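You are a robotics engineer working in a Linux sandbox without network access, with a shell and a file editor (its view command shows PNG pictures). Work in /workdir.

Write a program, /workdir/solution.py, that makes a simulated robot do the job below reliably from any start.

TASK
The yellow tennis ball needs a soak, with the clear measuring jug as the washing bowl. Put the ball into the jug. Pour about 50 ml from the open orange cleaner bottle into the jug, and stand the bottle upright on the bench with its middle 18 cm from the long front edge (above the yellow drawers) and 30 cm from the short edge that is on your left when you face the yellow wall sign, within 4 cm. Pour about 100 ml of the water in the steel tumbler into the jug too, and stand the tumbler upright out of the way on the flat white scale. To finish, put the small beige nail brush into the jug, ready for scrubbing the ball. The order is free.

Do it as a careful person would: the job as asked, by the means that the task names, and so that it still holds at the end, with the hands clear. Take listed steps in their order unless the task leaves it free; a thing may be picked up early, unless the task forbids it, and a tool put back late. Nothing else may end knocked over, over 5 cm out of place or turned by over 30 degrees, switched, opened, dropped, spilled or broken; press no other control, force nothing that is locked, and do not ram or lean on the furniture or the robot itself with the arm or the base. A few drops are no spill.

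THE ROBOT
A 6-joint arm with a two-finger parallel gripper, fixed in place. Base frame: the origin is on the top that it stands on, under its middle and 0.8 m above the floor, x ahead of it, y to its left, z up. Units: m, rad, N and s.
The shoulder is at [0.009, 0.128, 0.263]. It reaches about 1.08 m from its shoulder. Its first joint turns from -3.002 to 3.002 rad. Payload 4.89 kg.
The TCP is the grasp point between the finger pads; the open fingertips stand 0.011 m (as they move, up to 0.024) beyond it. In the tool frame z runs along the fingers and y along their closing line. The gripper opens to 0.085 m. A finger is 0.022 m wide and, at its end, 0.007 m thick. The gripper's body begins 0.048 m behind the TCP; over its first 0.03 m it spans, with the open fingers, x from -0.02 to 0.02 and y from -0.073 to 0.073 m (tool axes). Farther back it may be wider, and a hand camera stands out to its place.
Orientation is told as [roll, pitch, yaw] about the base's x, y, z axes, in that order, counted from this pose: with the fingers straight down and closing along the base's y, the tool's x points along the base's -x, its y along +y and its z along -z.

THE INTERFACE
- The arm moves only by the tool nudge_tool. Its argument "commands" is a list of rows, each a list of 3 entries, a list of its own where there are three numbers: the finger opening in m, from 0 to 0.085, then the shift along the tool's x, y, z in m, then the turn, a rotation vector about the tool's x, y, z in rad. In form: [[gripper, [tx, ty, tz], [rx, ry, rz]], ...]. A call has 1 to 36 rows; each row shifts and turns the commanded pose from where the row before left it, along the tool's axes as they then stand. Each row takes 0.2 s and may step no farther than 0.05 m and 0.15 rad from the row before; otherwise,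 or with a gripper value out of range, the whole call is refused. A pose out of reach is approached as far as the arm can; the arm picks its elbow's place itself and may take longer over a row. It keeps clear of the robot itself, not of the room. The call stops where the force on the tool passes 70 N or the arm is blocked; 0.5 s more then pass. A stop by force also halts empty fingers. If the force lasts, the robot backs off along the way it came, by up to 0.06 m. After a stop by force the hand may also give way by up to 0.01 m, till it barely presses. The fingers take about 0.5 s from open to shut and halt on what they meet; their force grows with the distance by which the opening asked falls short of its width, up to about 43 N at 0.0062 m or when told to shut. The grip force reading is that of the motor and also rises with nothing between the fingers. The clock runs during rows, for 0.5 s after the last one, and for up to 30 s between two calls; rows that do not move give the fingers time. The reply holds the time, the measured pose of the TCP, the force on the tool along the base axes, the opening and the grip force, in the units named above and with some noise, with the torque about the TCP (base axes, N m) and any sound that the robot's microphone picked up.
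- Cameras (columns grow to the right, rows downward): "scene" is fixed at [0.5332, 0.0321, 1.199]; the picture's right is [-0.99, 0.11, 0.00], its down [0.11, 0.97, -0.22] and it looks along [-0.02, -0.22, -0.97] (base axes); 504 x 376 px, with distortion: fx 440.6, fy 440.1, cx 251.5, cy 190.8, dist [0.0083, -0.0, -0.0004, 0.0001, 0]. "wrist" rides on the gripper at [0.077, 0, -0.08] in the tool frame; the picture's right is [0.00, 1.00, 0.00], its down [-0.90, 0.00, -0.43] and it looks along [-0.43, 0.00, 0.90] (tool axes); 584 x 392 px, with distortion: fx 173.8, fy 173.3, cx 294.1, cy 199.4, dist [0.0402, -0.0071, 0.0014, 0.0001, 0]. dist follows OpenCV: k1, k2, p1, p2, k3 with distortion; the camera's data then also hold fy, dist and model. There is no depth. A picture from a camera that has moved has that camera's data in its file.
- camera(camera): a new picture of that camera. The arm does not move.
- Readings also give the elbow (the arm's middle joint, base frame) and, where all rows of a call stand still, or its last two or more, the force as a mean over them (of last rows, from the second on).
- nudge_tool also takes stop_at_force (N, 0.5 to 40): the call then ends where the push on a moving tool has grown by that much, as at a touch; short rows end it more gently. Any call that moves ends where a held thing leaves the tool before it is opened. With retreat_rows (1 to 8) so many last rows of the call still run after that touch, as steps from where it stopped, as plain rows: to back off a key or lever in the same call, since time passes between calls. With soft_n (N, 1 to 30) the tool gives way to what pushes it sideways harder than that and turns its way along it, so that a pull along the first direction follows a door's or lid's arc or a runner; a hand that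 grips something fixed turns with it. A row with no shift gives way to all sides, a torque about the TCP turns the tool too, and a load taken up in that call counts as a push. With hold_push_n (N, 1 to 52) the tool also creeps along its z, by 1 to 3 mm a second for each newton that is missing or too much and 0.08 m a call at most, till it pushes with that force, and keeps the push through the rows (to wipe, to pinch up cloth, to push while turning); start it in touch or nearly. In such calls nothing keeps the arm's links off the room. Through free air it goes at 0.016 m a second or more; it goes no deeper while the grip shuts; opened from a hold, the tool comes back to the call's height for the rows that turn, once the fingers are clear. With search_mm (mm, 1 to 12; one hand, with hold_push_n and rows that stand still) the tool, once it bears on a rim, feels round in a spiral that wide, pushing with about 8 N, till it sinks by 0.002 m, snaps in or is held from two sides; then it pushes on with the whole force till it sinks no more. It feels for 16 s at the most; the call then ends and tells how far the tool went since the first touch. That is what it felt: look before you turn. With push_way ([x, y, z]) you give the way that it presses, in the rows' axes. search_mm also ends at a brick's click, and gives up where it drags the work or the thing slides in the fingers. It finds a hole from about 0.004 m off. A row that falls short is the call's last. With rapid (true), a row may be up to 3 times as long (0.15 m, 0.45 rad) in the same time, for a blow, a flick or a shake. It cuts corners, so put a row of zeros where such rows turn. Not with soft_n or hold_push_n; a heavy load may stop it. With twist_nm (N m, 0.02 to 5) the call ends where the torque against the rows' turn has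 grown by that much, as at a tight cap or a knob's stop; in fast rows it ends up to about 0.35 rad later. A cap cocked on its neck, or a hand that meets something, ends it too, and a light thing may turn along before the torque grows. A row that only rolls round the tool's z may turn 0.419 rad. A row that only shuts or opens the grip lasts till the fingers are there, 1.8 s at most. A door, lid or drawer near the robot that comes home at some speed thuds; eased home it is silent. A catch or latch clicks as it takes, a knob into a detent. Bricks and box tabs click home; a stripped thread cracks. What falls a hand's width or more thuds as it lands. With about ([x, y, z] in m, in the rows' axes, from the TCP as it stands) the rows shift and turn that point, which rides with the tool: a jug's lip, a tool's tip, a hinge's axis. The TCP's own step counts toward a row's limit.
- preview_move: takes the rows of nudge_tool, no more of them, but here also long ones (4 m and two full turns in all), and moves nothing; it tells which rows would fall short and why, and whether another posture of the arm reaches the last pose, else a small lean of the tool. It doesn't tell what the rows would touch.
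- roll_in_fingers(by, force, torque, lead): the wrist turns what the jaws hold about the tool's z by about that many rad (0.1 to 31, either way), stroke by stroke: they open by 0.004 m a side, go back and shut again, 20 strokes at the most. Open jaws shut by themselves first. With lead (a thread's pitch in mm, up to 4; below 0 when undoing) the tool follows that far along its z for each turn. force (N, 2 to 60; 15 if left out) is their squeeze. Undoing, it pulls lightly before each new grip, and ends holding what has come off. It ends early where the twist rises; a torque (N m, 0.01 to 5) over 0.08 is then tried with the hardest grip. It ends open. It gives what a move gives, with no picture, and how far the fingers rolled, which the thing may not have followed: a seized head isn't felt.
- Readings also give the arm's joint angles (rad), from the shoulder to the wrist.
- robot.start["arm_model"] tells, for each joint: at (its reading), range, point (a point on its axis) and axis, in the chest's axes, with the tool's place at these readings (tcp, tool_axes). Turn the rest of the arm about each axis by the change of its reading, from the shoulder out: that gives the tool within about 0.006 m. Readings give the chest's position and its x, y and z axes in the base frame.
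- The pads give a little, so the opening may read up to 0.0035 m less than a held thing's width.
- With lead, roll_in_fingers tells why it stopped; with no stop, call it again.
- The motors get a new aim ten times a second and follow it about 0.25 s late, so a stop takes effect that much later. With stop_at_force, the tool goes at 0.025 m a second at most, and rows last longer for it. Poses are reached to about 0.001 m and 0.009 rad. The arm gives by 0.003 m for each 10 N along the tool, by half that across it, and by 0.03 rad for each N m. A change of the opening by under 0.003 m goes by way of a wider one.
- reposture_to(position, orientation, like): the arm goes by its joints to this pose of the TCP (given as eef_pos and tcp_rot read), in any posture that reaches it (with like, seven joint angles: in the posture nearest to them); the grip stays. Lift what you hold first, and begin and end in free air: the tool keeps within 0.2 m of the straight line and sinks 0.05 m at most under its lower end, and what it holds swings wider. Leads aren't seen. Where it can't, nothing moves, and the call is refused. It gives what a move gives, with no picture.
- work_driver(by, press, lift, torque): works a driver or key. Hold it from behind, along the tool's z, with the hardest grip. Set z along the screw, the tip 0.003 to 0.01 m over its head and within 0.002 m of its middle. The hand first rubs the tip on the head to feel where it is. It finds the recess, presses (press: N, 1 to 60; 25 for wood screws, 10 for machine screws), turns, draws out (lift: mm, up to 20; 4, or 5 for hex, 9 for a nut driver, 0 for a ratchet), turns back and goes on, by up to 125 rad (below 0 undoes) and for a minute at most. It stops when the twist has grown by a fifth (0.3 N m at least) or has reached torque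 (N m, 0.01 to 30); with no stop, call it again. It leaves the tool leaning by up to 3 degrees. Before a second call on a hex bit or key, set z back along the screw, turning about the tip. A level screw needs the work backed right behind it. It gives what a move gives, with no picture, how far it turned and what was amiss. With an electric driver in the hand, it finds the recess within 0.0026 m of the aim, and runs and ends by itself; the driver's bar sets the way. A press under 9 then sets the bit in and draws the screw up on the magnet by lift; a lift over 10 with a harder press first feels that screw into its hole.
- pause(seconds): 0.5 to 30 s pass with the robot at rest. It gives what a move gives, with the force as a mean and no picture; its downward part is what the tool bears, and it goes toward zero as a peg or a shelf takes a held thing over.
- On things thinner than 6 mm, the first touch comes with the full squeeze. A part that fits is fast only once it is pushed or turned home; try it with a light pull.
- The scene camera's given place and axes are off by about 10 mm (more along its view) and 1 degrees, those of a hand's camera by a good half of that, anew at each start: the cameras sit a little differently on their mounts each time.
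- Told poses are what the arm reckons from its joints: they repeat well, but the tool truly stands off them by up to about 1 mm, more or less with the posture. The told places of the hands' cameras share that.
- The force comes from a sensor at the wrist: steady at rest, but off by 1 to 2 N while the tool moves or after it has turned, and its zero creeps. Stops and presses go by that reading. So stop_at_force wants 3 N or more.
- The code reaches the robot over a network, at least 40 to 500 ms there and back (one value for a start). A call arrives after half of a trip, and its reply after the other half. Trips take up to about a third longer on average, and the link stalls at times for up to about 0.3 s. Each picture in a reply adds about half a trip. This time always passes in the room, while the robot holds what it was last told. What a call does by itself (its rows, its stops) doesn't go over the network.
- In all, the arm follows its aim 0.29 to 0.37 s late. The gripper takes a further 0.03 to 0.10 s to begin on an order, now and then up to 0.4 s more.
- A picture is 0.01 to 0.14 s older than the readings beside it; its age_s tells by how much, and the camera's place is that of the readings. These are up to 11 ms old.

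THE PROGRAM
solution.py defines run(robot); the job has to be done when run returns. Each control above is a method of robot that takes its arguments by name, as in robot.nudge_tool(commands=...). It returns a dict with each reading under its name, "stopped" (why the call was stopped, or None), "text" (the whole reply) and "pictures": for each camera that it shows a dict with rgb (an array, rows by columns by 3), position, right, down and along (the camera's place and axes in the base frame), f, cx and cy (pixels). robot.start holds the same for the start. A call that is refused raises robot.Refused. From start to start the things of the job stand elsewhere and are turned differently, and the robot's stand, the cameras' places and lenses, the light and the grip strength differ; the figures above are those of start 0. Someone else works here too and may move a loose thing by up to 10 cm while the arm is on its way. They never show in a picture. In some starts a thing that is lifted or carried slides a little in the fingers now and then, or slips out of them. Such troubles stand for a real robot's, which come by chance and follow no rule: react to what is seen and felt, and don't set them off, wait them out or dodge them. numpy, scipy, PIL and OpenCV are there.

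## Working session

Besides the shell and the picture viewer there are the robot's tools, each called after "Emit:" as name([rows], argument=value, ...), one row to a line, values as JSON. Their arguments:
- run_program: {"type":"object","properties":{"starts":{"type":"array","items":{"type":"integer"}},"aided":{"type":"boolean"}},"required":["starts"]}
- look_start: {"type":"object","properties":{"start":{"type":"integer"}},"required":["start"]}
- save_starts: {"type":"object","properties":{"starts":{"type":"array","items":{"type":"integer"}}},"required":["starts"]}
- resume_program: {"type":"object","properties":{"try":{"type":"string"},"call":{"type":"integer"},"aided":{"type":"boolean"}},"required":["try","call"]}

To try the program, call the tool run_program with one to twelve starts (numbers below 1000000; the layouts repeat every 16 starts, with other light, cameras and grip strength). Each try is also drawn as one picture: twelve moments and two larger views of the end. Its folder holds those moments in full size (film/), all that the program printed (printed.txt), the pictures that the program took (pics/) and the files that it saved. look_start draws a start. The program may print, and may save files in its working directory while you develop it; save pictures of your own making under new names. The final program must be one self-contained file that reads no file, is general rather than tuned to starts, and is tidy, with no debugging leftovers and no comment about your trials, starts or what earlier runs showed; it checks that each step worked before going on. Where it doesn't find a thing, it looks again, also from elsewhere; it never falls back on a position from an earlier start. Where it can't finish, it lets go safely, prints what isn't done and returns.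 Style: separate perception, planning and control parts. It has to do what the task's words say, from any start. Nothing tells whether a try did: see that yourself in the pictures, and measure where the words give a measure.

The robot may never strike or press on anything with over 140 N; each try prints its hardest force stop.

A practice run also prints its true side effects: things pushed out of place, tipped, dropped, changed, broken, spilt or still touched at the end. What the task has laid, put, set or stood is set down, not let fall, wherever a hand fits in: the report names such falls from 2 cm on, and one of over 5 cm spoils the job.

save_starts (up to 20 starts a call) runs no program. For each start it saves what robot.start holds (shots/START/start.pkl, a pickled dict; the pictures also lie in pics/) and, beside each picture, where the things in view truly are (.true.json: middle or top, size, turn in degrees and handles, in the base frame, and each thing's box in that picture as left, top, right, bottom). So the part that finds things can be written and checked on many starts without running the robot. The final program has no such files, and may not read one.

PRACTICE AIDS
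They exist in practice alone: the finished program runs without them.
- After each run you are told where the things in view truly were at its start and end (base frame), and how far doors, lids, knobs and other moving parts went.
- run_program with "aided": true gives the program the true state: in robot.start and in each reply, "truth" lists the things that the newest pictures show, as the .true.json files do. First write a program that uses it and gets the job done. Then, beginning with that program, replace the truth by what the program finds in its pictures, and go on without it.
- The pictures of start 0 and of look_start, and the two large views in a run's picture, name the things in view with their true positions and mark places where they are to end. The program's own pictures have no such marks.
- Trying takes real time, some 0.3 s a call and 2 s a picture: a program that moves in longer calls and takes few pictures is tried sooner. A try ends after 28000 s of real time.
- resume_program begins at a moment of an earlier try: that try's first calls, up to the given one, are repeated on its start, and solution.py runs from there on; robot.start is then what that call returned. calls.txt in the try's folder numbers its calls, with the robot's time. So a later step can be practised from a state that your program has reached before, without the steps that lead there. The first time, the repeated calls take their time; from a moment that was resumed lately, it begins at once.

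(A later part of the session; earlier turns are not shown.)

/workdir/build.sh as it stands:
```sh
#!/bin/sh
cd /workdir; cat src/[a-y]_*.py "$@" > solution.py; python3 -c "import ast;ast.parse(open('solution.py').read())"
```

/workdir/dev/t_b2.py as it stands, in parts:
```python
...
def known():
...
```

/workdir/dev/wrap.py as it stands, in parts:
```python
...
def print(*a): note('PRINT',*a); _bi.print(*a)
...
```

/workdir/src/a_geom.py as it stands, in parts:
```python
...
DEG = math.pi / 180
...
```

```bash
cd /workdir && cat src/d_things.py; cat dev/wrap.py dev/weigh.py dev/t_b3.py
```

```text
# ======================================================================================
# Perception: the things of the job
# ======================================================================================

BALL_RADIUS = 0.033
BRUSH_SIZE = (0.095, 0.036, 0.034)
SCALE_SIZE = (0.22, 0.17, 0.018)
SCALE_PAN = np.array([-0.015, 0.0, SCALE_SIZE[2]])  # the middle of the part that weighs
BOTTLE_HEIGHT, BOTTLE_MOUTH, BOTTLE_LIP = 0.233, 0.0165, 0.248
TUMBLER_HEIGHT, TUMBLER_FOOT, TUMBLER_RIM = 0.106, 0.026, 0.0348
JUG_HEIGHT, JUG_FOOT, JUG_RIM = 0.145, 0.048, 0.06
JUG_HANDLE = np.array([[0.072, 0, 0.128], [0.084, 0, 0.126], [0.094, 0, 0.116], [0.096, 0, 0.1],
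                       [0.095, 0, 0.085], [0.094, 0, 0.07], [0.092, 0, 0.055], [0.09, 0, 0.04]])
TALLEST_CLUTTER = 0.3


def ramp(values, low, high):
    """0 up to low and 1 from high on; falling where high is the smaller one."""
    return np.clip((values - low) / (high - low), 0, 1)


def band(values, low, high, soft):
    return ramp(values, low - soft, low) * ramp(values, high + soft, high)


def rounded_block(length, width, corner, bottom, top):
    circle = ring(corner, 0.0, 16)
    outline = circle + np.sign(circle.round(9)) * [length / 2 - corner, width / 2 - corner, 0]
    return np.vstack([outline + bottom * UP, outline + top * UP])


def ball_likeness(c):
    return band(c.hue, 58, 72, 5) * ramp(c.saturation, 0.2, 0.75) * ramp(c.value, 0.3, 0.5), True


def brush_likeness(c):
    tone = band(c.hue, 29, 36, 4) * ramp(c.saturation, 0.12, 0.42) * ramp(c.saturation, 0.7, 0.55)
    return tone * ramp(c.value, 0.4, 0.8), True


def bottle_likeness(c):
    return ramp(c.hue, 34, 29) * ramp(c.saturation, 0.25, 0.8) * ramp(c.value, 0.06, 0.12), True


def tumbler_likeness(c):
    olive = ramp(c.green_tint, 0.005, 0.025) * ramp(c.saturation * c.value, 0.2, 0.12)
    return olive * ramp(c.value, 0.85, 0.55), c.over_bench


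def jug_likeness(c):
    bare = ndimage.binary_erosion(c.bare_bench(), iterations=2)
    return np.clip(c.green_tint / 0.013, -0.5, 1.5), bare


def scale_likeness(c):
    white = ramp(c.value, 1.0, 1.3) * ramp(c.saturation, 0.25, 0.15)
    return ndimage.grey_closing(white, 15), True


def cleaner_likeness(c):
    return band(c.hue, 195, 245, 10) * ramp(c.saturation, 0.1, 0.25), True


@dataclass(frozen=True, eq=False)
class Kind:
    """What a thing looks like. Its own axes stand on the bench, with x along its length."""
    name: str
    hulls: list  # convex bodies that make up the outline
    core: np.ndarray  # points that are inside it however it is turned
    likeness: object  # Colours -> (how much each pixel looks like it, where that can be told)
    turns: int = 0  # the turns to start a search from; none for a round thing
    faintest: float = 0.25  # the least match that it gives in a single picture


BALL = Kind("ball", [np.vstack([ring(BALL_RADIUS * math.sin(a), BALL_RADIUS * (1 - math.cos(a)), 32)
                                for a in np.linspace(0.1, math.pi - 0.1, 16)])],
            ring(0.02, BALL_RADIUS, 6), ball_likeness)
BRUSH = Kind("brush", [rounded_block(*BRUSH_SIZE[:2], 0.012, 0.014, BRUSH_SIZE[2] - 0.001)],
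             ring(0.012, 0.028, 6), brush_likeness, 6)
BOTTLE = Kind("bottle",
              [np.vstack([ring(a, z, 32, b) for z, a, b in (
                  (0.003, 0.047, 0.029), (0.02, 0.05, 0.031), (0.15, 0.05, 0.031),
                  (0.18, 0.038, 0.026), (0.21, 0.018, 0.017))]),
               np.vstack([ring(BOTTLE_MOUTH, 0.2), ring(BOTTLE_MOUTH, BOTTLE_HEIGHT)])],
              np.vstack([ring(0.012, z, 3) for z in (0.02, 0.14, 0.17, 0.2, 0.22)]),
              bottle_likeness, 4)
TUMBLER = Kind("tumbler",
               [np.vstack([ring(TUMBLER_FOOT, 0.0, 32), ring(TUMBLER_RIM, TUMBLER_HEIGHT, 32)])],
               np.vstack([ring(0.018, 0.015, 4), ring(0.022, 0.05, 4), ring(0.026, 0.1, 6)]),
               tumbler_likeness)
JUG = Kind("jug", [np.vstack([ring(JUG_FOOT, 0.0, 40), ring(JUG_RIM, JUG_HEIGHT, 40)])],
           np.vstack([ring(0.035, 0.01, 6), ring(0.04, 0.07, 6), ring(0.048, 0.135, 8)]),
           jug_likeness, faintest=0.13)
SCALE = Kind("scale", [rounded_block(*SCALE_SIZE[:2], 0.015, 0.008, SCALE_SIZE[2])],
             np.vstack([ring(0.035, SCALE_SIZE[2], 6), ring(0.07, SCALE_SIZE[2], 12)]),
             scale_likeness, 6, faintest=0.13)


@dataclass(frozen=True)
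class Thing:
    """A thing where it stands.

    The match is the contrast along its outline, or None where too little of that is in sight.
    """
    kind: Kind
    foot: np.ndarray
    yaw: float = 0.0
    match: float = None

    def to_base(self, own_points):
        return self.foot + own_points @ turn(self.yaw * UP).T

    def to_own(self, points):
        return (points - self.foot) @ turn(self.yaw * UP)

    def hulls(self):
        return [self.to_base(hull) for hull in self.kind.hulls]


def outline(view, hulls, spacing=0.005):
    """The points that draw the bodies' outline in a view, and its outward normals in pixels."""
    polygons, points, normals = [], [], []
    for hull in hulls:
        pixels = view.project(hull).astype(np.float32)
        order = cv2.convexHull(pixels, returnPoints=False)[:, 0]
        corners = hull[np.append(order, order[0])]
        way = np.append(0, np.cumsum(np.linalg.norm(np.diff(corners, axis=0), axis=1)))
        stations = np.arange(0, way[-1], spacing)
        line = np.column_stack([np.interp(stations, way, corners[:, i]) for i in range(3)])
        tangent = view.project(np.roll(line, -1, 0)) - view.project(np.roll(line, 1, 0))
        tangent /= np.linalg.norm(tangent, axis=1, keepdims=True) + 1e-9
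        polygons.append(pixels[order])
        points.append(line)
        normals.append(tangent[:, ::-1] * [1, -1])
    points, normals = np.vstack(points), np.vstack(normals)
    if len(hulls) > 1:
        outside = [all(cv2.pointPolygonTest(p, tuple(pixel), False) < 0 for p in polygons)
                   for pixel in view.project(points) + 1.5 * normals]
        points, normals = points[outside], normals[outside]
    return points, normals


class Finder:
    """Finds one kind of thing in a set of views by fitting its outline to them."""

    def __init__(self, kind, colours):
        self.kind = kind
        self.views = [c.view for c in colours]
        self.images = []
        for c in colours:
            likeness, known = kind.likeness(c)
            self.images.append(np.dstack([likeness, known & c.view.clear]).astype(np.float32))

    def search(self, cells, count=4):
        """The best match among the spots where the colours of all views agree most."""
        votes = np.zeros(cells.shape[:2])
        weights = np.zeros(cells.shape[:2])
        for view, image in zip(self.views, self.images):
            likeness, known = np.moveaxis(view.sample(image, cells[:, :, None] + self.kind.core),
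                                          -1, 0)
            votes += (np.minimum(likeness, 1) * known).mean(-1)
            weights += known.mean(-1)
        votes = ndimage.gaussian_filter(votes / (weights + 0.15 * len(self.views)), 0.8)
        peaks = np.argwhere(votes == ndimage.maximum_filter(votes, 7))
        peaks = sorted(map(tuple, peaks), key=lambda peak: -votes[peak])[:count]
        found = []
        for peak in (p for p in peaks if votes[p] >= 0.5 * votes[peaks[0]]):
            yaws = np.arange(max(self.kind.turns, 1)) * math.pi / max(self.kind.turns, 1)
            reach = max(0.024, 0.5 * self.kind.hulls[0][:, 0].max())
            rough = [self.fit(Thing(self.kind, cells[peak], yaw), reach) for yaw in yaws]
            found.append(self.refine(max(rough, key=lambda thing: thing.match or 0)))
        return max(found, key=lambda thing: thing.match or 0)

    def refine(self, thing):
        for reach in (0.016, 0.008, 0.004):
            thing = self.fit(thing, reach)
        return thing

    def fit(self, thing, reach):
        """Moves a thing by about this reach at most, to where its outline has most contrast."""
        half, side = 12, 4
        offsets = np.arange(-half - side, half + side + 1) * reach / half
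        kernel = np.concatenate([-np.ones(side), [0], np.ones(side)]) / side
        contrasts, slopes, counted = [], [], 0.0
        for view, image in zip(self.views, self.images):
            if view.depth(np.vstack(thing.hulls())).min() < 0.01:
                continue
            points, normals = outline(view, thing.hulls())
            pixels = view.project(points)
            scale = np.maximum(view.focal[0] / view.depth(points), 2.0 * half / side / reach)
            across = (offsets * scale[:, None])[..., None] * normals[:, None]
            likeness, known = np.moveaxis(sample_pixels(image, pixels[:, None] + across), -1, 0)
            usable = ndimage.minimum_filter1d(known, len(kernel))[:, side:-side] > 0.99
            contrasts.append(ndimage.convolve1d(likeness, kernel)[:, side:-side] * usable)
            counted += usable[:, half].sum()
            moves = [[1, 0, 0], [0, 1, 0]]
            if self.kind.turns:
                moves.append(np.cross(UP, points - thing.foot) / 0.05)
            slopes.append(np.column_stack([
                ((view.project(points + 1e-4 * np.array(move)) - pixels) * normals).sum(1)
                for move in moves]) * (half / 1e-4 / scale[:, None]))
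        if counted < 20:
            return replace(thing, match=None)
        contrasts, slopes = np.vstack(contrasts), np.vstack(slopes)
        rows = np.arange(len(slopes))

        def mismatch(move):
            return -ndimage.map_coordinates(contrasts, [rows, half + slopes @ move], order=1).sum()

        count = slopes.shape[1]
        simplex = np.vstack([np.zeros(count), 0.4 * np.eye(count)]) - 0.1
        best = optimize.minimize(mismatch, np.zeros(count), method="Nelder-Mead", options={
            "initial_simplex": simplex, "xatol": 0.01, "fatol": 1.0})
        x, y, spin = np.append(best.x, 0)[:3] * reach
        return Thing(self.kind, thing.foot + [x, y, 0], thing.yaw + spin / 0.05,
                     -best.fun / (counted + 10))


def handle_heading(jug, colours):
    """Which way the jug's handle points: where its tint shows outside the body's outline."""
    headings = np.arange(0, 360, 5) * DEG
    points = np.array([jug.foot + level(h) * JUG_HANDLE[:, :1] + UP * JUG_HANDLE[:, 2:]
                       for h in headings])
    votes, weights = np.zeros(len(headings)), np.zeros(len(headings))
    for c in colours:
        likeness, known = jug_likeness(c)
        known = (known & c.view.clear).astype(np.uint8)
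        body = cv2.convexHull(c.view.project(jug.hulls()[0]).round().astype(np.int32))
        cv2.fillConvexPoly(known, body, 0)
        seen = c.view.sample(ndimage.minimum_filter(known, 3), points)
        votes += (c.view.sample(likeness, points) * seen).sum(1)
        weights += seen.sum(1)
    return headings[np.argmax(votes / (weights + 10))]


def display_heading(scale, colours):
    """Which way the scale's display points: toward its darker end."""
    patch = grid((0.07, -0.04), (0.1, 0.04), 0.005).reshape(-1, 3) + SCALE_SIZE[2] * UP

    def whiteness(yaw):
        points = replace(scale, yaw=yaw).to_base(patch)
        values = np.concatenate([c.view.sample(c.value, points)[c.view.sees(points)]
                                 for c in colours])
        return values.sum() / (len(values) + 1)
    return min(scale.yaw, scale.yaw + math.pi, key=whiteness)


def find_thing(kind, colours, cells):
    """The best match for a kind of thing that stands on one of these cells."""
    thing = Finder(kind, colours).search(cells)
    if kind is JUG:
        return replace(thing, yaw=handle_heading(thing, colours))
    if kind is SCALE:
        return replace(thing, yaw=display_heading(thing, colours))
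    return thing


def area_in_jug(jug, colours, likeness, z):
    """The area that looks like something through the jug's mouth, taken at a height."""
    view = colours.view
    step = 0.002
    points = jug.foot + grid((-JUG_RIM, -JUG_RIM), (JUG_RIM, JUG_RIM), step) + z * UP
    inside = np.linalg.norm((points - jug.foot)[..., :2], axis=-1) < JUG_RIM - 0.006
    return (view.sample(likeness(colours)[0] * view.clear, points[inside]) > 0.4).sum() * step ** 2


def carve(views, backdrops, cells, step):
    """The height on each cell up to which the views do not look past whatever stands there."""
    heights = np.zeros(cells.shape[:2])
    standing = np.ones(cells.shape[:2], bool)
    for z in np.arange(step / 2, TALLEST_CLUTTER, step):
        points = cells[standing] + z * UP
        past = sum(view.sample(backdrop, points) for view, backdrop in zip(views, backdrops))
        standing[standing] = past < np.maximum(1.5, 0.22 * sum(v.sees(points) for v in views))
        heights[standing] = z + step / 2
        if not standing.any():
            break
    return heights


def clutter_heights(colours, bench, step):
    """A height map of all that stands on the bench.

    Outlines alone put a tent over a flat thing. Such a thing is known by hiding none of the
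    bench around it, and then counts as a low backdrop.
    """
    cells = bench.cells(step)
    views = [c.view for c in colours]
    plain = [c.view.clear & (c.saturation < 0.2) & (c.value > 0.42) for c in colours]
    plain = [ndimage.minimum_filter(ndimage.binary_opening(p, iterations=3), 2) for p in plain]
    in_sight = np.array([view.sees(cells) for view in views])
    bare = np.array([view.sample(p, cells) > 0.5 for view, p in zip(views, plain)])
    hidden = (in_sight & ~bare).sum(0) / np.maximum(in_sight.sum(0), 1)
    patches, count = ndimage.label(hidden > 0.7)
    flat = np.zeros(hidden.shape, bool)
    for patch in (patches == label for label in range(1, count + 1)):
        way = ndimage.distance_transform_edt(~patch) * step
        if patch.sum() * step ** 2 > 0.02 and hidden[(way > 0.01) & (way < 0.02)].mean() < 0.15:
            flat |= way < 0.01
    for view, backdrop in zip(views, plain):
        spots = view.on_plane(view.all_pixels())
        index = np.dstack([bench.from_front(spots), bench.from_left(spots)]) / step
        backdrop |= view.clear & (sample_pixels(flat, index) > 0.5)
    heights = carve(views, [p.astype(np.float32) for p in plain], cells, step)
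    return np.maximum(ndimage.grey_opening(heights, 2), 0.025 * flat)


import pickle as _pk, traceback as _tb, builtins as _bi, time as _tm
_LOG=[]; _NOTES=[]; _TAG=['']; _LAST=[None]; _CALLS=[0]; _TRUE={}
def _fmt(a):
    if isinstance(a,(float,np.floating)): return '%.3g'%a if abs(a)<100 else '%.0f'%a
    if isinstance(a,np.ndarray): return np.array2string(a,precision=1,suppress_small=True)
    return str(a)
def note(*a): _NOTES.append('%5.1f c%d #%d '%(_LAST[0]['time'] if _LAST[0] else 0,_CALLS[0],len(_LOG)-1)+' '.join(map(_fmt,a)))
def mark(t): _TAG[0]=t
def print(*a): note('PRINT',*a); _bi.print(*a)
class _Spy:
    def __init__(s,r):
        s.r=r; s.start=r.start; s.Refused=r.Refused; s.keep(r.start)
    def keep(s,x):
        _LAST[0]={k:v for k,v in x.items() if k not in('pictures','truth','text')}
        if x.get('stopped'): note('STOPPED' if 'as was asked' not in x['stopped'] else 'touch',x['stopped'][:70],np.array(x['eef_pos'])*1000,np.array(x['wrist_force']))
        for l in x.get('text','').split('\n'):
            if l.startswith(('heard','out of reach')): note(l)
        return x
    def nudge_tool(s,**k): _CALLS[0]+=1; return s.keep(s.r.nudge_tool(**k))
    def pause(s,**k): _CALLS[0]+=1; return s.keep(s.r.pause(**k))
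    def camera(s,camera):
        _CALLS[0]+=1; r=s.r.camera(camera=camera); _LOG.append((_TAG[0] or 'n%d'%len(_LOG),camera,dict(r,reading=_LAST[0],load=_JOB[0].hand.load and (_JOB[0].hand.load.kind.name,_JOB[0].hand.load.foot,_JOB[0].hand.load.axes)))); _TAG[0]=''; return r
_JOB=[]
def _after(cls,name,f):
    old=getattr(cls,name) if not isinstance(cls,dict) else cls[name]
    def new(*a,**k):
        r=old(*a,**k); f(r,*a,**k); return r
    if isinstance(cls,dict): cls[name]=new
    else: setattr(cls,name,new)
_after(Job,'__init__',lambda r,s,robot:_JOB.append(s))
_after(globals(),'find_thing',lambda t,k,c,cells:note('found',k.name,t.foot[:2]*1000,t.yaw/DEG,t.match,len(c)))
_after(globals(),'area_in_jug',lambda a,j,c,l,z:note('area',l.__name__,a*1e4))
_after(Finder,'refine',lambda t,s,t0:len(s.views)==1 and note('watch',t.kind.name,(t.foot-t0.foot)[:2]*1000,(t.yaw-t0.yaw)/DEG,t.match))
_after(Planner,'grasp',lambda r,s,t,now:note('grasp',t.kind.name,r[0].angles/DEG,(r[0].position-t.foot)*1000))
_after(Planner,'set_down',lambda r,s,l,g,now,sup:note('set_down',r[0].angles/DEG,(r[0].to_base(l.foot)-g)*1000,'z',r[0].position[2]*1000))
_after(Job,'close_in',lambda r,s,*a:note('width',s.hand.width,s.hand.reading['grip_force']))
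_after(Job,'let_run',lambda r,s,p,t:note('ran',p.heading/DEG,'aim %.2f got %.2f'%(t/DEG,s.hand.load.tilt(s.hand.axes)/DEG)))
def _tr(r,s,view=None,standing=False):
    L=s.hand.load
    if L: note('track lean %.1f tilt %.1f'%(L.upright_lean/DEG,L.tilt(s.hand.axes)/DEG),-L.foot@L.axes*1000,r,'LOST' if L is _tr.last else '')
    _tr.last=L
_tr.last=None
_after(Job,'track',_tr)
_run=run
def run(robot):
    t0=_tm.process_time()
    try: _run(_Spy(robot))
    except Exception: note(_tb.format_exc()); _bi.print(_tb.format_exc()[-400:])
    finally:
        note('cpu',_tm.process_time()-t0)
        _pk.dump(_LOG,open('log.pkl','wb')); open('notes.txt','w').write('\n'.join(_NOTES)+'\n')
        j=_JOB[0]; b=j.scout.bench
        if b: _pk.dump((j.hand.camera.mount_error,b.corner,b.front)+tuple((t.foot,t.yaw) for t in [j.scout.things.get(SCALE)] if t),open('cal.pkl','wb'))


def _weigh(job):
    """dev only: the bottle on the scale, and a picture of the display"""
    sc, hand = job.scout, job.hand
    job.take(BOTTLE)
    home = sc.things[BOTTLE].foot
    job.set_down(sc.where(SCALE).to_base(SCALE_PAN), SCALE)
    d = sc.things[SCALE].to_base(np.array([0.09, 0, 0.018]))
    for v in sc._views([d + 0.36 * UP, d + 0.42 * UP, d + 0.48 * UP] + list(d + ring(.08, .45, 4)), d + ring(0.04, 0, 8)):
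        mark('weigh'); hand.look(); break
    return home
import pickle,numpy as np,itertools
from scipy import optimize
C=pickle.load(open('/workdir/tmp/cont.pkl','rb'))
PH=np.radians(np.linspace(-70,70,57))
def offs(p,w,t): q=t-84; return (28+(p[0]-p[1]*q-w)/(p[2]-.3*q))/1000
def curve(p,up,o):
    # cone: P = base + u*slope
    n=p[6]; c=np.cos(PH)**(2/n); s=np.sign(PH)*np.abs(np.sin(PH))**(2/n)
    base=np.column_stack([(.0256)*c,p[3]*s,0*c+.2]); sl=np.column_stack([p[7]*c,p[4]*s,0*c-1]); q=np.column_stack([p[8]*c,p[5]*s,0*c])
    tip=np.array([o,0,.2473-o/.541]); h=tip@up; u=np.zeros(len(PH))
    for _ in range(4): u=np.clip(u-((base+u[:,None]*sl+u[:,None]**2*q)@up-h)/np.minimum((sl+2*u[:,None]*q)@up,-.02)*-1*-1 if False else u-((base+u[:,None]*sl+u[:,None]**2*q)@up-h)/np.minimum((sl+2*u[:,None]*q)@up,-.02),-.03,.06)
    return base+u[:,None]*sl+u[:,None]**2*q
def flat(r): return r[:,:2]/-r[:,2:]*174
def gap(p,c,o):
    P=curve(p,c['up'],o); A=flat(P-c['cam']); B=flat(c['rays']); d=A[1:]-A[:-1]; t=np.clip(((B[:,None]-A[:-1])*d).sum(-1)/((d*d).sum(-1)+1e-9),0,1)
    e=B[:,None]-A[:-1]-t[...,None]*d; dist=np.linalg.norm(e,axis=-1); j=dist.argmin(1); i=np.arange(len(B))
    return dist[i,j]*np.sign(e[i,j,0]*d[j,1]-e[i,j,1]*d[j,0]),P[j]
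p0=np.array([323,19.3,17.4,.022,.35,-3,2.2,.541,0])
for c in C.values():
    o=offs(p0,c['w'] or 340,c['t']); tip=np.array([o,0,.2473-o/.541]); s=((tip-c['cam'])@c['up'])/(c['rays']@c['up']); P=c['cam']+c['rays']*s[:,None]
    c['rays']=c['rays'][(P[:,2]>ZMIN)&(s>0)] if (ZMIN:=.178) else 0
K=[c for c in C.values() if c['w'] and c['since']>1 and len(c['rays'])>5 and abs(c['terr'])<1.5]
def res(p): return np.concatenate([gap(p,c,offs(p,c['w'],c['t']))[0]/np.sqrt(len(c['rays'])/30) for c in K]+[(p-p0)/[10,2,2,.01,.3,10,1,.1,5]])
p=optimize.least_squares(res,p0,x_scale=[5,1,1,.001,.05,1,.1,.05,1],loss='cauchy',f_scale=1,max_nfev=30).x; print(p.round(4).tolist(),np.median(np.abs(res(p))))
E=[]
for (r,g,n),G in itertools.groupby(C.values(),lambda c:(c['run'],c['g'],c['n'])):
    o=[];G=list(G)
    for c in G:
        if len(c['rays'])<6: continue
        ws=np.arange(260,460,2.); w=ws[np.argmin([np.log1p(gap(p,c,offs(p,w,c['t']))[0]**2).mean() for w in ws])]; o.append('%.0f'%w)
    if o: print(r[1:].replace('_start','/'),g,'L%.0f'%G[0]['lean'],'cam %.0f %.0f'%(G[0]['cam'][0]*1e3,G[0]['cam'][2]*1e3),G[0]['w'],':',' '.join(o))
```

```bash
cd /workdir && time python3 dev/t_b3.py | paste - - ; cat dev/t_b2.py; cat dev/t_b1.py dev/bot.py
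```

```text
[343.7395, 19.655, 11.1659, 0.0198, 0.3436, 0.9782, 2.1921, 0.6399, -2.6902] 0.8809413192141633	19/2 0 L58 cam -34 254 386 : 384 384 384
19/2 0 L58 cam -34 254 None : 350 348 354	19/5 0 L58 cam -32 258 386 : 386 388 388
19/5 0 L58 cam -32 258 None : 320 322 328	19/13 0 L48 cam -13 263 386 : 260 458 458 458 458
19/13 0 L45 cam -8 263 None : 458 458 458	22/13 0 L59 cam -32 254 386 : 388 384 384
22/13 0 L59 cam -32 254 None : 372 364 364	22/13 0 L58 cam -32 254 324 : 348 338 346
22/8 0 L58 cam -29 247 386 : 380 382 380	22/8 0 L58 cam -29 247 None : 346 344 350
22/12 0 L58 cam -25 245 386 : 400 396 394	22/12 0 L58 cam -24 245 None : 354 360 364
22/3 0 L58 cam -33 252 386 : 384 382 386	22/3 0 L58 cam -33 252 None : 362 350 354
22/3 0 L58 cam -33 252 None : 340 334 336	22/10 0 L58 cam -38 260 386 : 388 386 388
22/10 0 L58 cam -38 260 None : 354 354 356	22/15 1 L51 cam -22 264 386 : 352 352 358
22/15 1 L51 cam -22 264 None : 316 304 316	22/15 1 L51 cam -21 264 None : 302 296 306
22/6 0 L58 cam -33 251 386 : 388 386 388	22/6 0 L58 cam -33 252 None : 344 340 344
24/1 1 L52 cam -17 254 386 : 354 350 354 372 382	24/1 2 L58 cam -28 251 386 : 374 372 374 376 378
24/1 3 L55 cam -22 260 386 : 352 346 352 356 380	24/1 4 L49 cam -12 255 386 : 308 394 390 394 392 400
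24/1 4 L49 cam -11 255 348 : 454 386 426 300	24/1 5 L58 cam -28 251 348 : 352 346 346 346 348
24/1 6 L44 cam -4 258 348 : 360 360 354	24/1 7 L54 cam -20 252 348 : 338 330 328 334
24/12 0 L45 cam -5 254 386 : 260 260 260 260 260	24/12 1 L54 cam -19 245 386 : 394 390 392 390 396
24/12 3 L55 cam -20 254 386 : 376 376 382 390 396	24/12 4 L50 cam -13 247 386 : 392 386 386 382 384 392
24/4 0 L45 cam -15 271 386 : 282 268 260 280 384	24/4 1 L54 cam -31 267 386 : 374 372 374 384 388
24/4 2 L62 cam -47 261 386 : 394 394 390 388	24/4 3 L50 cam -23 276 386 : 326 300 272 422 390
24/4 4 L49 cam -20 270 386 : 344 320 458 424 376 384	24/4 4 L49 cam -20 270 333 : 398 444 458 458
24/4 5 L58 cam -40 264 333 : 350 340 338 336	24/4 7 L53 cam -29 267 333 : 346 322 320 324
24/9 1 L52 cam -22 264 386 : 302 306 310 354 384	24/9 2 L62 cam -42 253 386 : 384
24/9 4 L49 cam -16 260 386 : 358 358 364 390 396 400	24/9 4 L49 cam -16 260 345 : 358 336 330 330
24/9 5 L58 cam -32 258 345 : 342 336 334 332	24/9 6 L46 cam -11 264 345 : 398 372 380 392
24/9 7 L54 cam -26 258 345 : 334 328 326 330	
exec(open('/workdir/dev/bot.py').read())
import itertools
D=bdata(); F=pickle.load(open('/workdir/tmp/botfit.pkl','rb'))
AFTER={'024_start1':348,'024_start4':333,'024_start9':345}
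def known():
    out=[]
    for (r,g),G in itertools.groupby(D,lambda x:(x.run,x.g)):
        n=0; was=False; since=9
        for x in G:
            x.E=Load(BOTTLE,*F[x.name][:2]); x.t=x.E.tilt(x.v.hand_axes)/DEG; x.strip=F[x.name][2]
            if x.t>90: n+=not was; was=True; since=0; continue
            was=False; since+=1
            if not 78.5<x.t<88.5 or (r,g) in(('024_start9',3),) or (r=='024_start12' and g>=4 and x.k>113): continue
            x.w=386 if n==0 else None
            if r in AFTER and (g>4 or n): x.w=AFTER[r]
            if r=='022_start13' and n==2: x.w=324
            x.since=since; x.n=n; out.append(x)
    return out
def contour(v,L):
    r,g,b=cv2.split(cv2.GaussianBlur(big(v.rgb,3),(0,0),2.4)); m=np.zeros(r.shape,np.uint8)
    ms=[]
    for z,rad in((.233,.0155),(.217,.0155)):
        m=np.zeros(r.shape,np.uint8); cv2.fillConvexPoly(m,((v.project(v.from_tool(L.to_tool(ring(rad,z,60))))+.5)*3).astype(np.int32),1); ms.append(m)
    m=ms[0]&ms[1]
    blue=((b>r)&(m>0)).astype(np.uint8); blue=ndimage.binary_opening(blue,iterations=3).astype(np.uint8)
    cs,_=cv2.findContours(blue,cv2.RETR_EXTERNAL,cv2.CHAIN_APPROX_NONE)
    if not cs: return None
    c=max(cs,key=len)[:,0]; inner=ndimage.binary_erosion(m,iterations=6); c=c[inner[c[:,1],c[:,0]]]
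    return ((c+.5)/3-.5)[::4]
if __name__=='__main__':
    K=known(); C={}
    for x in K:
        c=contour(fl(x.v),x.E)
        if c is not None and len(c)>8:
            v=x.v; rays=v.rays(c)@v.hand_axes@x.E.axes; cam=((v.position-v.hand_position)@v.hand_axes-x.E.foot)@x.E.axes
            C[x.name]=dict(rays=rays,cam=cam,up=x.E.up(v.hand_axes),w=x.w,t=x.t,lean=x.E.upright_lean/DEG,since=x.since,strip=x.strip,run=x.run,g=x.g,n=x.n,terr=x.E.upright_lean/DEG-x.lean)
    pickle.dump(C,open('/workdir/tmp/cont.pkl','wb')); print(len(K),len(C))
exec(open('/workdir/dev/bot.py').read())
import itertools
D=bdata(); OUT={}; t0=time.time()
for (r,g),G in itertools.groupby(D,lambda x:(x.run,x.g)):
    G=list(G); L=G[0].L0; rows=[]
    for i,x in enumerate(G):
        M,w=bottle_in_hand(fl(x.v),L,i==0); L=M or L; OUT[x.name]=(L.foot,L.axes,w)
        rows.append((x.tilt,L.upright_lean/DEG,x.lean,L.grasp_point[2]*1e3,x.T.grasp_point[2]*1e3,M is None,x.T.grasp_point[0]*1e3-L.grasp_point[0]*1e3))
    a=np.array(rows); hi=a[a[:,0]>70]
    if len(hi): print('%-7s g%d lean0 %.0f n%2d lost %d | tilted: est %.2f sd %.2f true %.2f err %+.2f | dz %+.1f max %.0f dx %+.1f | end z %.0f/%.0f'%(r.replace('_start','/'),g,G[0].lean0,len(a),a[:,5].sum(),hi[:,1].mean(),hi[:,1].std(),hi[:,2].mean(),(hi[:,1]-hi[:,2]).mean(),(a[:,3]-a[:,4]).mean(),np.abs(a[:,3]-a[:,4]).max(),hi[:,6].mean(),a[-1,3],a[-1,4]))
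pickle.dump(OUT,open('/workdir/tmp/botfit.pkl','wb')); print(time.time()-t0)
exec(open('/workdir/dev/ld.py').read())
class R: pass
def bdata():
    out=[]
    for d in pickle.load(open('/workdir/tmp/bot.pkl','rb')):
        x=R(); x.__dict__=d; v=View.__new__(View); v.__dict__=d['v']; x.v=v
        x.L0=Load(BOTTLE,*x.L0); x.L=Load(BOTTLE,*x.L); P=Pose.from_axes(v.hand_position,v.hand_axes); x.P=P
        tl=x.tilt*DEG
        if x.tilt<20: tl=min((tl,-tl),key=lambda t:abs(P.lean+t-x.L0.upright_lean))
        x.lean=(P.lean+tl)/DEG; x.lean0=x.L0.upright_lean/DEG
        A=P.axes.T@turn(P.heading*UP)@turn([0,tl,0]); x.T=Load(BOTTLE,P.to_tool(x.c)-A[:,2]*.124,A)
        x.name='%s#%d'%(x.run.replace('_start','/'),x.k); out.append(x)
    return out
def fl(v):
    w=View.__new__(View); w.__dict__=dict(v.__dict__,rgb=v.rgb.astype(np.float32)); return w
real	0m10.355s
user	0m11.441s
sys	0m0.080s
```

```bash
cd /workdir && ./build.sh && cat > dev/t_b4.py <<'E'
exec(open('/workdir/dev/t_b2.py').read().split("if __name__")[0])
K=known()
rows=[]
for (r,g,n),G in itertools.groupby(K,lambda x:(x.run,x.g,x.n)):
    G=list(G); x=G[-1]; v=x.v; cam=((v.position-v.hand_position)@v.hand_axes-x.E.foot)@x.E.axes
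    if x.w: rows.append((cam[0]*1e3,cam[2]*1e3,x.E.upright_lean/DEG,r,g,' '.join('%+.0f'%(y.strip-y.w) if y.strip else '-' for y in G)))
for r in sorted(rows): print('%.0f %.0f L%.0f %s g%d: %s'%r)
E
python3 dev/t_b4.py; cat dev/ld.py; python3 dev/t_b1.py | cut -c1-120
```

```text
-47 261 L62 024_start4 g2: - +7 +9 +8 -
-42 253 L62 024_start9 g2: - - - - -
-40 264 L58 024_start4 g5: -8 +4 +3 +5
-38 260 L58 022_start10 g0: -2 -3 +3
-34 254 L58 019_start2 g0: -1 +2 +4
-33 252 L58 022_start3 g0: +3 +2 +7
-33 252 L58 022_start6 g0: -0 -3 +7
-32 254 L59 022_start13 g0: -2 -2 -1
-32 258 L58 019_start5 g0: -5 +1 +3
-32 255 L58 022_start13 g0: +44 +2 +6
-32 258 L58 024_start9 g5: -2 +0 -0 -
-32 243 L62 024_start12 g2: - - - - -
-31 267 L54 024_start4 g1: -6 -5 +5 +1 -
-29 267 L53 024_start4 g7: +18 +4 +2 -
-29 247 L58 022_start8 g0: -5 +2 +4
-28 251 L58 024_start1 g5: -12 -8 +0 +2 -
-28 251 L58 024_start1 g2: -6 -2 +0 +2 -
-26 258 L54 024_start9 g7: -1 -3 -2 -3
-25 245 L58 022_start12 g0: +1 +1 +6
-23 276 L50 024_start4 g3: -27 -60 -78 -115 -
-22 264 L52 024_start9 g1: - -66 -56 -37 -17
-22 260 L55 024_start1 g3: -8 -14 -10 -13 -
-22 264 L51 022_start15 g1: -10 -18 -22
-20 270 L49 024_start4 g4: +10 -23 -41 -61 - -
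-20 270 L49 024_start4 g4: - +3 +27 +70
-20 254 L55 024_start12 g3: -4 -6 -1 -1 -
-20 252 L53 024_start1 g7: -1 -2 -9 -6
-19 245 L54 024_start12 g1: -2 -4 -0 +1 -
-17 254 L52 024_start1 g1: -19 -19 -10 -10 -
-16 260 L49 024_start9 g4: -5 -15 -16 -25 - -25
-16 260 L49 024_start9 g4: +6 -1 -3 -9
-15 271 L45 024_start4 g0: - - - - -
-13 247 L50 024_start12 g4: - -0 +7 -2 -9 -8
-13 275 L45 024_start4 g6: - - - -
-11 255 L49 024_start1 g4: -44 -57 -66 -71 - -64
-11 255 L49 024_start1 g4: -53 -21 +20 -21
-10 264 L46 024_start9 g6: - - - -
-8 263 L45 019_start13 g0: - - - - - - - -
-5 254 L45 024_start12 g0: - - - - -
-4 258 L44 024_start1 g6: - - - -
4 266 L37 024_start9 g0: - - - -
8 260 L37 024_start1 g0: - - - - -
import sys,pickle,glob,json,time
from PIL import Image
for _f in sorted(glob.glob('/workdir/src/[a-y]_*.py')): exec(compile(open(_f).read(),_f,'exec'))
def rpy(r): return Rotation.from_euler('xyz',r).as_matrix()@np.diag([-1.,1,-1])
def mkcam(r):
    x=pickle.load(open(f'/workdir/runs/{r}/log.pkl','rb'))[0][2]; rd=x['reading']
    cam=Camera(x['pictures']['wrist'],np.array(rd['eef_pos']),rpy(rd['tcp_rot'])); C=pickle.load(open(f'/workdir/runs/{r}/cal.pkl','rb')); cam.mount_error=C[0]; return cam,C
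def mkview(pic,cam,rd): return View(pic,cam,rd['gripper_width'])
def load(run,cam):
    V={}; T={}
    for tag,c,r in pickle.load(open(f'/workdir/runs/{run}/log.pkl','rb')):
        for t in r.get('truth') or []: T.setdefault(t['name'],t)
        if c=='wrist':
            v=mkview(r['pictures'][c],cam,r.get('reading')); v.truth={t['name']:t for t in r.get('truth') or []}; v.reading=r.get('reading'); v.tag=tag
            k=tag
            while k in V: k+="'"
            V[k]=v
    return V,T,cam
def save(ims,cols=3,scale=1,out='/workdir/tmp/a.png',names=None):
    L=[]
    for k,i in enumerate(ims):
        i=np.clip(i,0,255).astype(np.uint8)
        if i.ndim==2: i=np.dstack([i]*3)
        if scale!=1: i=cv2.resize(i,None,fx=scale,fy=scale,interpolation=cv2.INTER_AREA if scale<1 else cv2.INTER_CUBIC)
        i=np.ascontiguousarray(i)
        if names: cv2.putText(i,str(names[k]),(4,14),0,0.5,(255,255,0))
        L.append(i)
    h=max(i.shape[0] for i in L); w=max(i.shape[1] for i in L)
    W=np.zeros((h*(-(-len(L)//cols)),w*cols,3),np.uint8)
    for k,i in enumerate(L): W[(k//cols)*h:(k//cols)*h+i.shape[0],(k%cols)*w:(k%cols)*w+i.shape[1]]=i
    Image.fromarray(W).save(out)
SURV=[f'013_start{i}' for i in range(12)]+[f'014_start{i}' for i in (13,14,15)]
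def benchframe(T):
    b=T['cleaning bench top']; yaw=(b['yaw']-90)*DEG; return at_height(b['top'],0),level(yaw),level(yaw+math.pi/2)
def loadcal(r):
    V,T,cam=load(r); C=pickle.load(open('/workdir/tmp/cal.pkl','rb'))[r]; cam.mount_error=C[0]; b=Bench(C[1],C[2])
    for v in V.values(): v.update()
    return V,T,b
def truething(T,k):
    n={'ball':'tennis ball','brush':'nail brush','bottle':'cleaner bottle','tumbler':'steel tumbler','jug':'measuring jug','scale':'kitchen scale pan'}[k.name]
    t=T[n]; p=at_height(t.get('centre') or t['top'],0); y=t['yaw']*DEG
    if k.name=='jug': p=p-0.015*level(y)
    if k.name=='scale': y-=math.pi/2; p=p+0.018*level(y)
    return Thing(k,p,y)
def loadrun(r):
    cam,C=mkcam(r)
    V,T,_=load(r,cam); return V,T,Bench(C[1],C[2])
def draw(im,px,col=(0,255,0),s=1):
    for p in np.atleast_2d(px):
        q=np.round((p+0.5)*s-0.5).astype(int)
        if 0<=q[0]<im.shape[1] and 0<=q[1]<im.shape[0]: im[q[1],q[0]]=col
    return im
def big(im,s): return cv2.resize(np.asarray(im,np.float32),None,fx=s,fy=s,interpolation=cv2.INTER_CUBIC)
KN={k.name:k for k in KINDS}
def loadlog(r):
    """list of views by picture number, with the load the program believed in"""
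    cam,C=mkcam(r); V=[]
    for tag,c,x in pickle.load(open(f'/workdir/runs/{r}/log.pkl','rb')):
        v=mkview(x['pictures'][c],cam,x['reading']); v.truth={t['name']:t for t in x.get('truth') or []}; v.reading=x['reading']; v.tag=tag
        v.load=x.get('load') and Load(KN[x['load'][0]],*x['load'][1:])
        if v.load: v.clear&=v.uncovered(v.load.hulls(),10)
        V.append(v)
    return V,Bench(C[1],C[2])
def trueload(v,kind):
    n={'bottle':'cleaner bottle','tumbler':'steel tumbler','ball':'tennis ball','brush':'nail brush'}[kind.name]; t=v.truth.get(n)
    return t and {k:t[k] for k in ('centre','tilt','yaw')}
019/2   g0 lean0 58 n16 lost 0 | tilted: est 58.03 sd 0.01 true 58.04 err -0.01 | dz -1.1 max 2 dx -0.1 | end z 147/147
019/5   g0 lean0 58 n15 lost 0 | tilted: est 57.82 sd 0.04 true 58.16 err -0.34 | dz -1.5 max 2 dx -0.4 | end z 147/148
019/13  g0 lean0 58 n38 lost 0 | tilted: est 45.77 sd 0.79 true 45.35 err +0.42 | dz -1.1 max 15 dx -0.4 | end z 151/153
022/13  g0 lean0 58 n23 lost 0 | tilted: est 58.55 sd 0.07 true 58.09 err +0.46 | dz -2.6 max 4 dx -1.9 | end z 157/158
022/8   g0 lean0 58 n15 lost 0 | tilted: est 57.93 sd 0.01 true 58.18 err -0.25 | dz -1.4 max 2 dx -0.2 | end z 147/148
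022/12  g0 lean0 58 n15 lost 0 | tilted: est 57.67 sd 0.05 true 57.86 err -0.19 | dz -1.7 max 3 dx -0.8 | end z 154/155
022/3   g0 lean0 58 n23 lost 0 | tilted: est 57.91 sd 0.05 true 58.35 err -0.45 | dz -1.5 max 2 dx -0.2 | end z 146/147
022/10  g0 lean0 58 n15 lost 0 | tilted: est 57.74 sd 0.03 true 57.62 err +0.12 | dz -0.6 max 1 dx -0.9 | end z 148/147
022/15  g1 lean0 58 n23 lost 0 | tilted: est 51.11 sd 0.06 true 50.78 err +0.34 | dz -2.2 max 3 dx -1.7 | end z 146/148
022/6   g0 lean0 58 n16 lost 0 | tilted: est 57.80 sd 0.05 true 57.96 err -0.16 | dz -1.3 max 2 dx -0.1 | end z 147/147
024/1   g0 lean0 46 n11 lost 0 | tilted: est 36.88 sd 0.01 true 36.86 err +0.02 | dz -0.7 max 2 dx +1.1 | end z 155/154
024/1   g1 lean0 54 n11 lost 0 | tilted: est 52.32 sd 0.02 true 52.88 err -0.56 | dz -0.4 max 1 dx +0.8 | end z 149/149
024/1   g2 lean0 62 n11 lost 0 | tilted: est 58.33 sd 0.03 true 58.51 err -0.19 | dz -0.3 max 1 dx +0.4 | end z 148/148
024/1   g3 lean0 58 n11 lost 0 | tilted: est 54.58 sd 0.05 true 54.87 err -0.29 | dz -0.2 max 1 dx -0.0 | end z 156/156
024/1   g4 lean0 50 n19 lost 0 | tilted: est 48.57 sd 0.01 true 48.72 err -0.15 | dz -0.7 max 1 dx +0.6 | end z 149/149
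024/1   g5 lean0 58 n10 lost 0 | tilted: est 57.98 sd 0.01 true 58.50 err -0.52 | dz +0.1 max 1 dx +0.1 | end z 148/148
024/1   g6 lean0 46 n10 lost 0 | tilted: est 44.30 sd 0.00 true 44.46 err -0.16 | dz -0.5 max 2 dx +1.0 | end z 152/152
024/1   g7 lean0 54 n10 lost 0 | tilted: est 53.49 sd 0.02 true 53.73 err -0.24 | dz -0.2 max 1 dx -0.1 | end z 148/147
024/12  g0 lean0 46 n11 lost 0 | tilted: est 45.32 sd 0.00 true 45.76 err -0.44 | dz -1.7 max 3 dx +0.4 | end z 161/162
024/12  g1 lean0 54 n11 lost 0 | tilted: est 53.77 sd 0.05 true 54.07 err -0.30 | dz -1.3 max 2 dx -0.6 | end z 146/148
024/12  g2 lean0 62 n11 lost 0 | tilted: est 62.00 sd 0.01 true 62.27 err -0.27 | dz -0.9 max 2 dx -1.0 | end z 147/148
024/12  g3 lean0 58 n11 lost 0 | tilted: est 54.77 sd 0.02 true 55.12 err -0.35 | dz -1.5 max 3 dx -0.3 | end z 156/157
024/12  g4 lean0 50 n79 lost 0 | tilted: est 46.25 sd 3.16 true 47.82 err -1.56 | dz -2.3 max 4 dx +1.4 | end z 164/165
024/12  g5 lean0 58 n10 lost 0 | tilted: est 55.54 sd 0.01 true 55.33 err +0.21 | dz -1.1 max 2 dx -1.0 | end z 152/153
024/12  g6 lean0 46 n10 lost 0 | tilted: est 45.97 sd 0.01 true 45.90 err +0.07 | dz -1.5 max 3 dx -0.4 | end z 154/155
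024/12  g7 lean0 54 n10 lost 0 | tilted: est 54.45 sd 0.03 true 54.05 err +0.39 | dz -1.2 max 2 dx -1.4 | end z 147/148
024/4   g0 lean0 46 n11 lost 0 | tilted: est 45.34 sd 0.00 true 45.70 err -0.36 | dz -2.2 max 3 dx -0.1 | end z 148/150
024/4   g1 lean0 54 n11 lost 0 | tilted: est 53.81 sd 0.02 true 54.13 err -0.32 | dz -2.4 max 4 dx -0.4 | end z 147/149
024/4   g2 lean0 62 n11 lost 0 | tilted: est 61.92 sd 0.02 true 62.17 err -0.25 | dz -2.0 max 3 dx -0.8 | end z 147/147
024/4   g3 lean0 58 n11 lost 0 | tilted: est 50.07 sd 0.05 true 50.35 err -0.28 | dz -2.9 max 4 dx -0.2 | end z 154/156
024/4   g4 lean0 50 n19 lost 0 | tilted: est 48.72 sd 0.01 true 48.74 err -0.02 | dz -3.2 max 4 dx -0.4 | end z 148/150
024/4   g5 lean0 58 n10 lost 0 | tilted: est 57.96 sd 0.00 true 58.18 err -0.23 | dz -2.3 max 3 dx -0.7 | end z 147/148
024/4   g6 lean0 46 n10 lost 0 | tilted: est 44.94 sd 0.01 true 45.04 err -0.11 | dz -2.3 max 3 dx +0.4 | end z 151/154
024/4   g7 lean0 54 n10 lost 0 | tilted: est 53.02 sd 0.02 true 53.20 err -0.18 | dz -2.8 max 4 dx -0.8 | end z 147/149
024/9   g0 lean0 46 n11 lost 0 | tilted: est 36.89 sd 0.01 true 37.80 err -0.91 | dz -1.8 max 3 dx +1.4 | end z 160/160
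024/9   g1 lean0 54 n11 lost 0 | tilted: est 52.08 sd 0.01 true 53.50 err -1.42 | dz -1.0 max 2 dx +1.7 | end z 154/154
024/9   g2 lean0 62 n11 lost 0 | tilted: est 61.97 sd 0.02 true 62.55 err -0.58 | dz -0.7 max 1 dx -0.2 | end z 147/148
024/9   g3 lean0 58 n22 lost 0 | tilted: est 54.38 sd 0.78 true 37.80 err +16.58 | dz +11.9 max 26 dx +5.7 | end z 185/1
024/9   g4 lean0 50 n20 lost 0 | tilted: est 48.61 sd 0.03 true 48.82 err -0.21 | dz -1.7 max 2 dx +0.4 | end z 156/157
024/9   g5 lean0 58 n10 lost 0 | tilted: est 57.93 sd 0.00 true 57.67 err +0.26 | dz -1.3 max 2 dx -1.0 | end z 151/151
024/9   g6 lean0 46 n10 lost 0 | tilted: est 45.56 sd 0.02 true 45.81 err -0.26 | dz -1.4 max 2 dx +1.0 | end z 152/152
024/9   g7 lean0 54 n10 lost 0 | tilted: est 54.18 sd 0.01 true 54.28 err -0.10 | dz -1.3 max 2 dx -0.4 | end z 147/148
34.87439942359924
```

```bash
cd /workdir && cat dev/t_tum2.py; ls; ls runs 2>/dev/null | tail -30; cat dev/disp.py dev/ed.py
```

```text
exec(open('/workdir/dev/ld.py').read())
L0=Load.taken(Thing(TUMBLER,np.array([0,0,0.])),Pose(np.array([0,0,.077]),0,35*DEG))
for r in sys.argv[1:]:
    V,b=loadlog(r); L=None; o=[]; t0=time.time(); n=0
    for k,v in enumerate(V):
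        if not(v.load and v.load.kind is TUMBLER): L=None; continue
        t=v.truth.get('steel tumbler')
        M,x=tumbler_in_hand(v,L or L0); L=M or L or L0; n+=1
        e=(L.to_tool(.053*UP)-(np.array(t['centre'])-v.hand_position)@v.hand_axes)*1000
        o.append('%d:%.1f/%d e%.0f %s%s'%(k,L.tilt(v.hand_axes)/DEG,t['tilt'],np.linalg.norm(e),'-' if x is None else '%.0f'%x,'' if M else '!'))
    print(r,' | '.join(o),'%.2fs'%((time.time()-t0)/max(n,1)),flush=True)
build.sh
dev
pics
runs
shots
solution.py
src
start0
tmp
015_start2
015_start3
015_start7
016_start3
017_start0
018_start0
018_start10
018_start3
018_start5
019_start13
019_start2
019_start5
019_start8
020_start8
021_start0
022_start1
022_start10
022_start12
022_start13
022_start15
022_start3
022_start6
022_start8
023_start1
024_start1
024_start12
024_start4
024_start9
025_start12
026_start13
exec(open('/workdir/dev/ld.py').read())
# rectified scale displays: the last picture that shows it, and all pictures tagged 'weigh'
ims=[];names=[]
for r in sys.argv[1:]:
    V,b=loadlog(r); C=pickle.load(open(f'/workdir/runs/{r}/cal.pkl','rb'))
    if len(C)>3: sc=Thing(SCALE,*C[3])
    else: sc=truething([v.truth for v in V if 'kitchen scale pan' in v.truth][-1],SCALE)
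    y,x=np.meshgrid(np.arange(-.05,.05,.0007),np.arange(.065,.11,.0007)); P=sc.to_base(np.dstack([x,y,0*x+.018]))
    ok=[k for k,v in enumerate(V) if v.sees(P).mean()>.97 and v.depth(P).mean()<.55 and v.position[2]>.2]
    for k in [k for k in ok if V[k].tag=='weigh']+ok[-1:]:
        im=V[k].sample(V[k].rgb,P); ims.append(np.pad(im*200/np.percentile(im,90),((18,0),(0,4),(0,0)))); names.append('%s %s'%(r.replace('_start','/'),'bot' if V[k].tag=='weigh' else k))
save(ims,8,names=names)
def sub(f,a,b):
    f='/workdir/'+f; s=open(f).read(); assert s.count(a)>=1,(f,a); open(f,'w').write(s.replace(a,b,1))
def between(f,a,b,new):
    f='/workdir/'+f; s=open(f).read(); i=s.index(a); j=s.index(b,i) if b else len(s); open(f,'w').write(s[:i]+new+s[j:])
```

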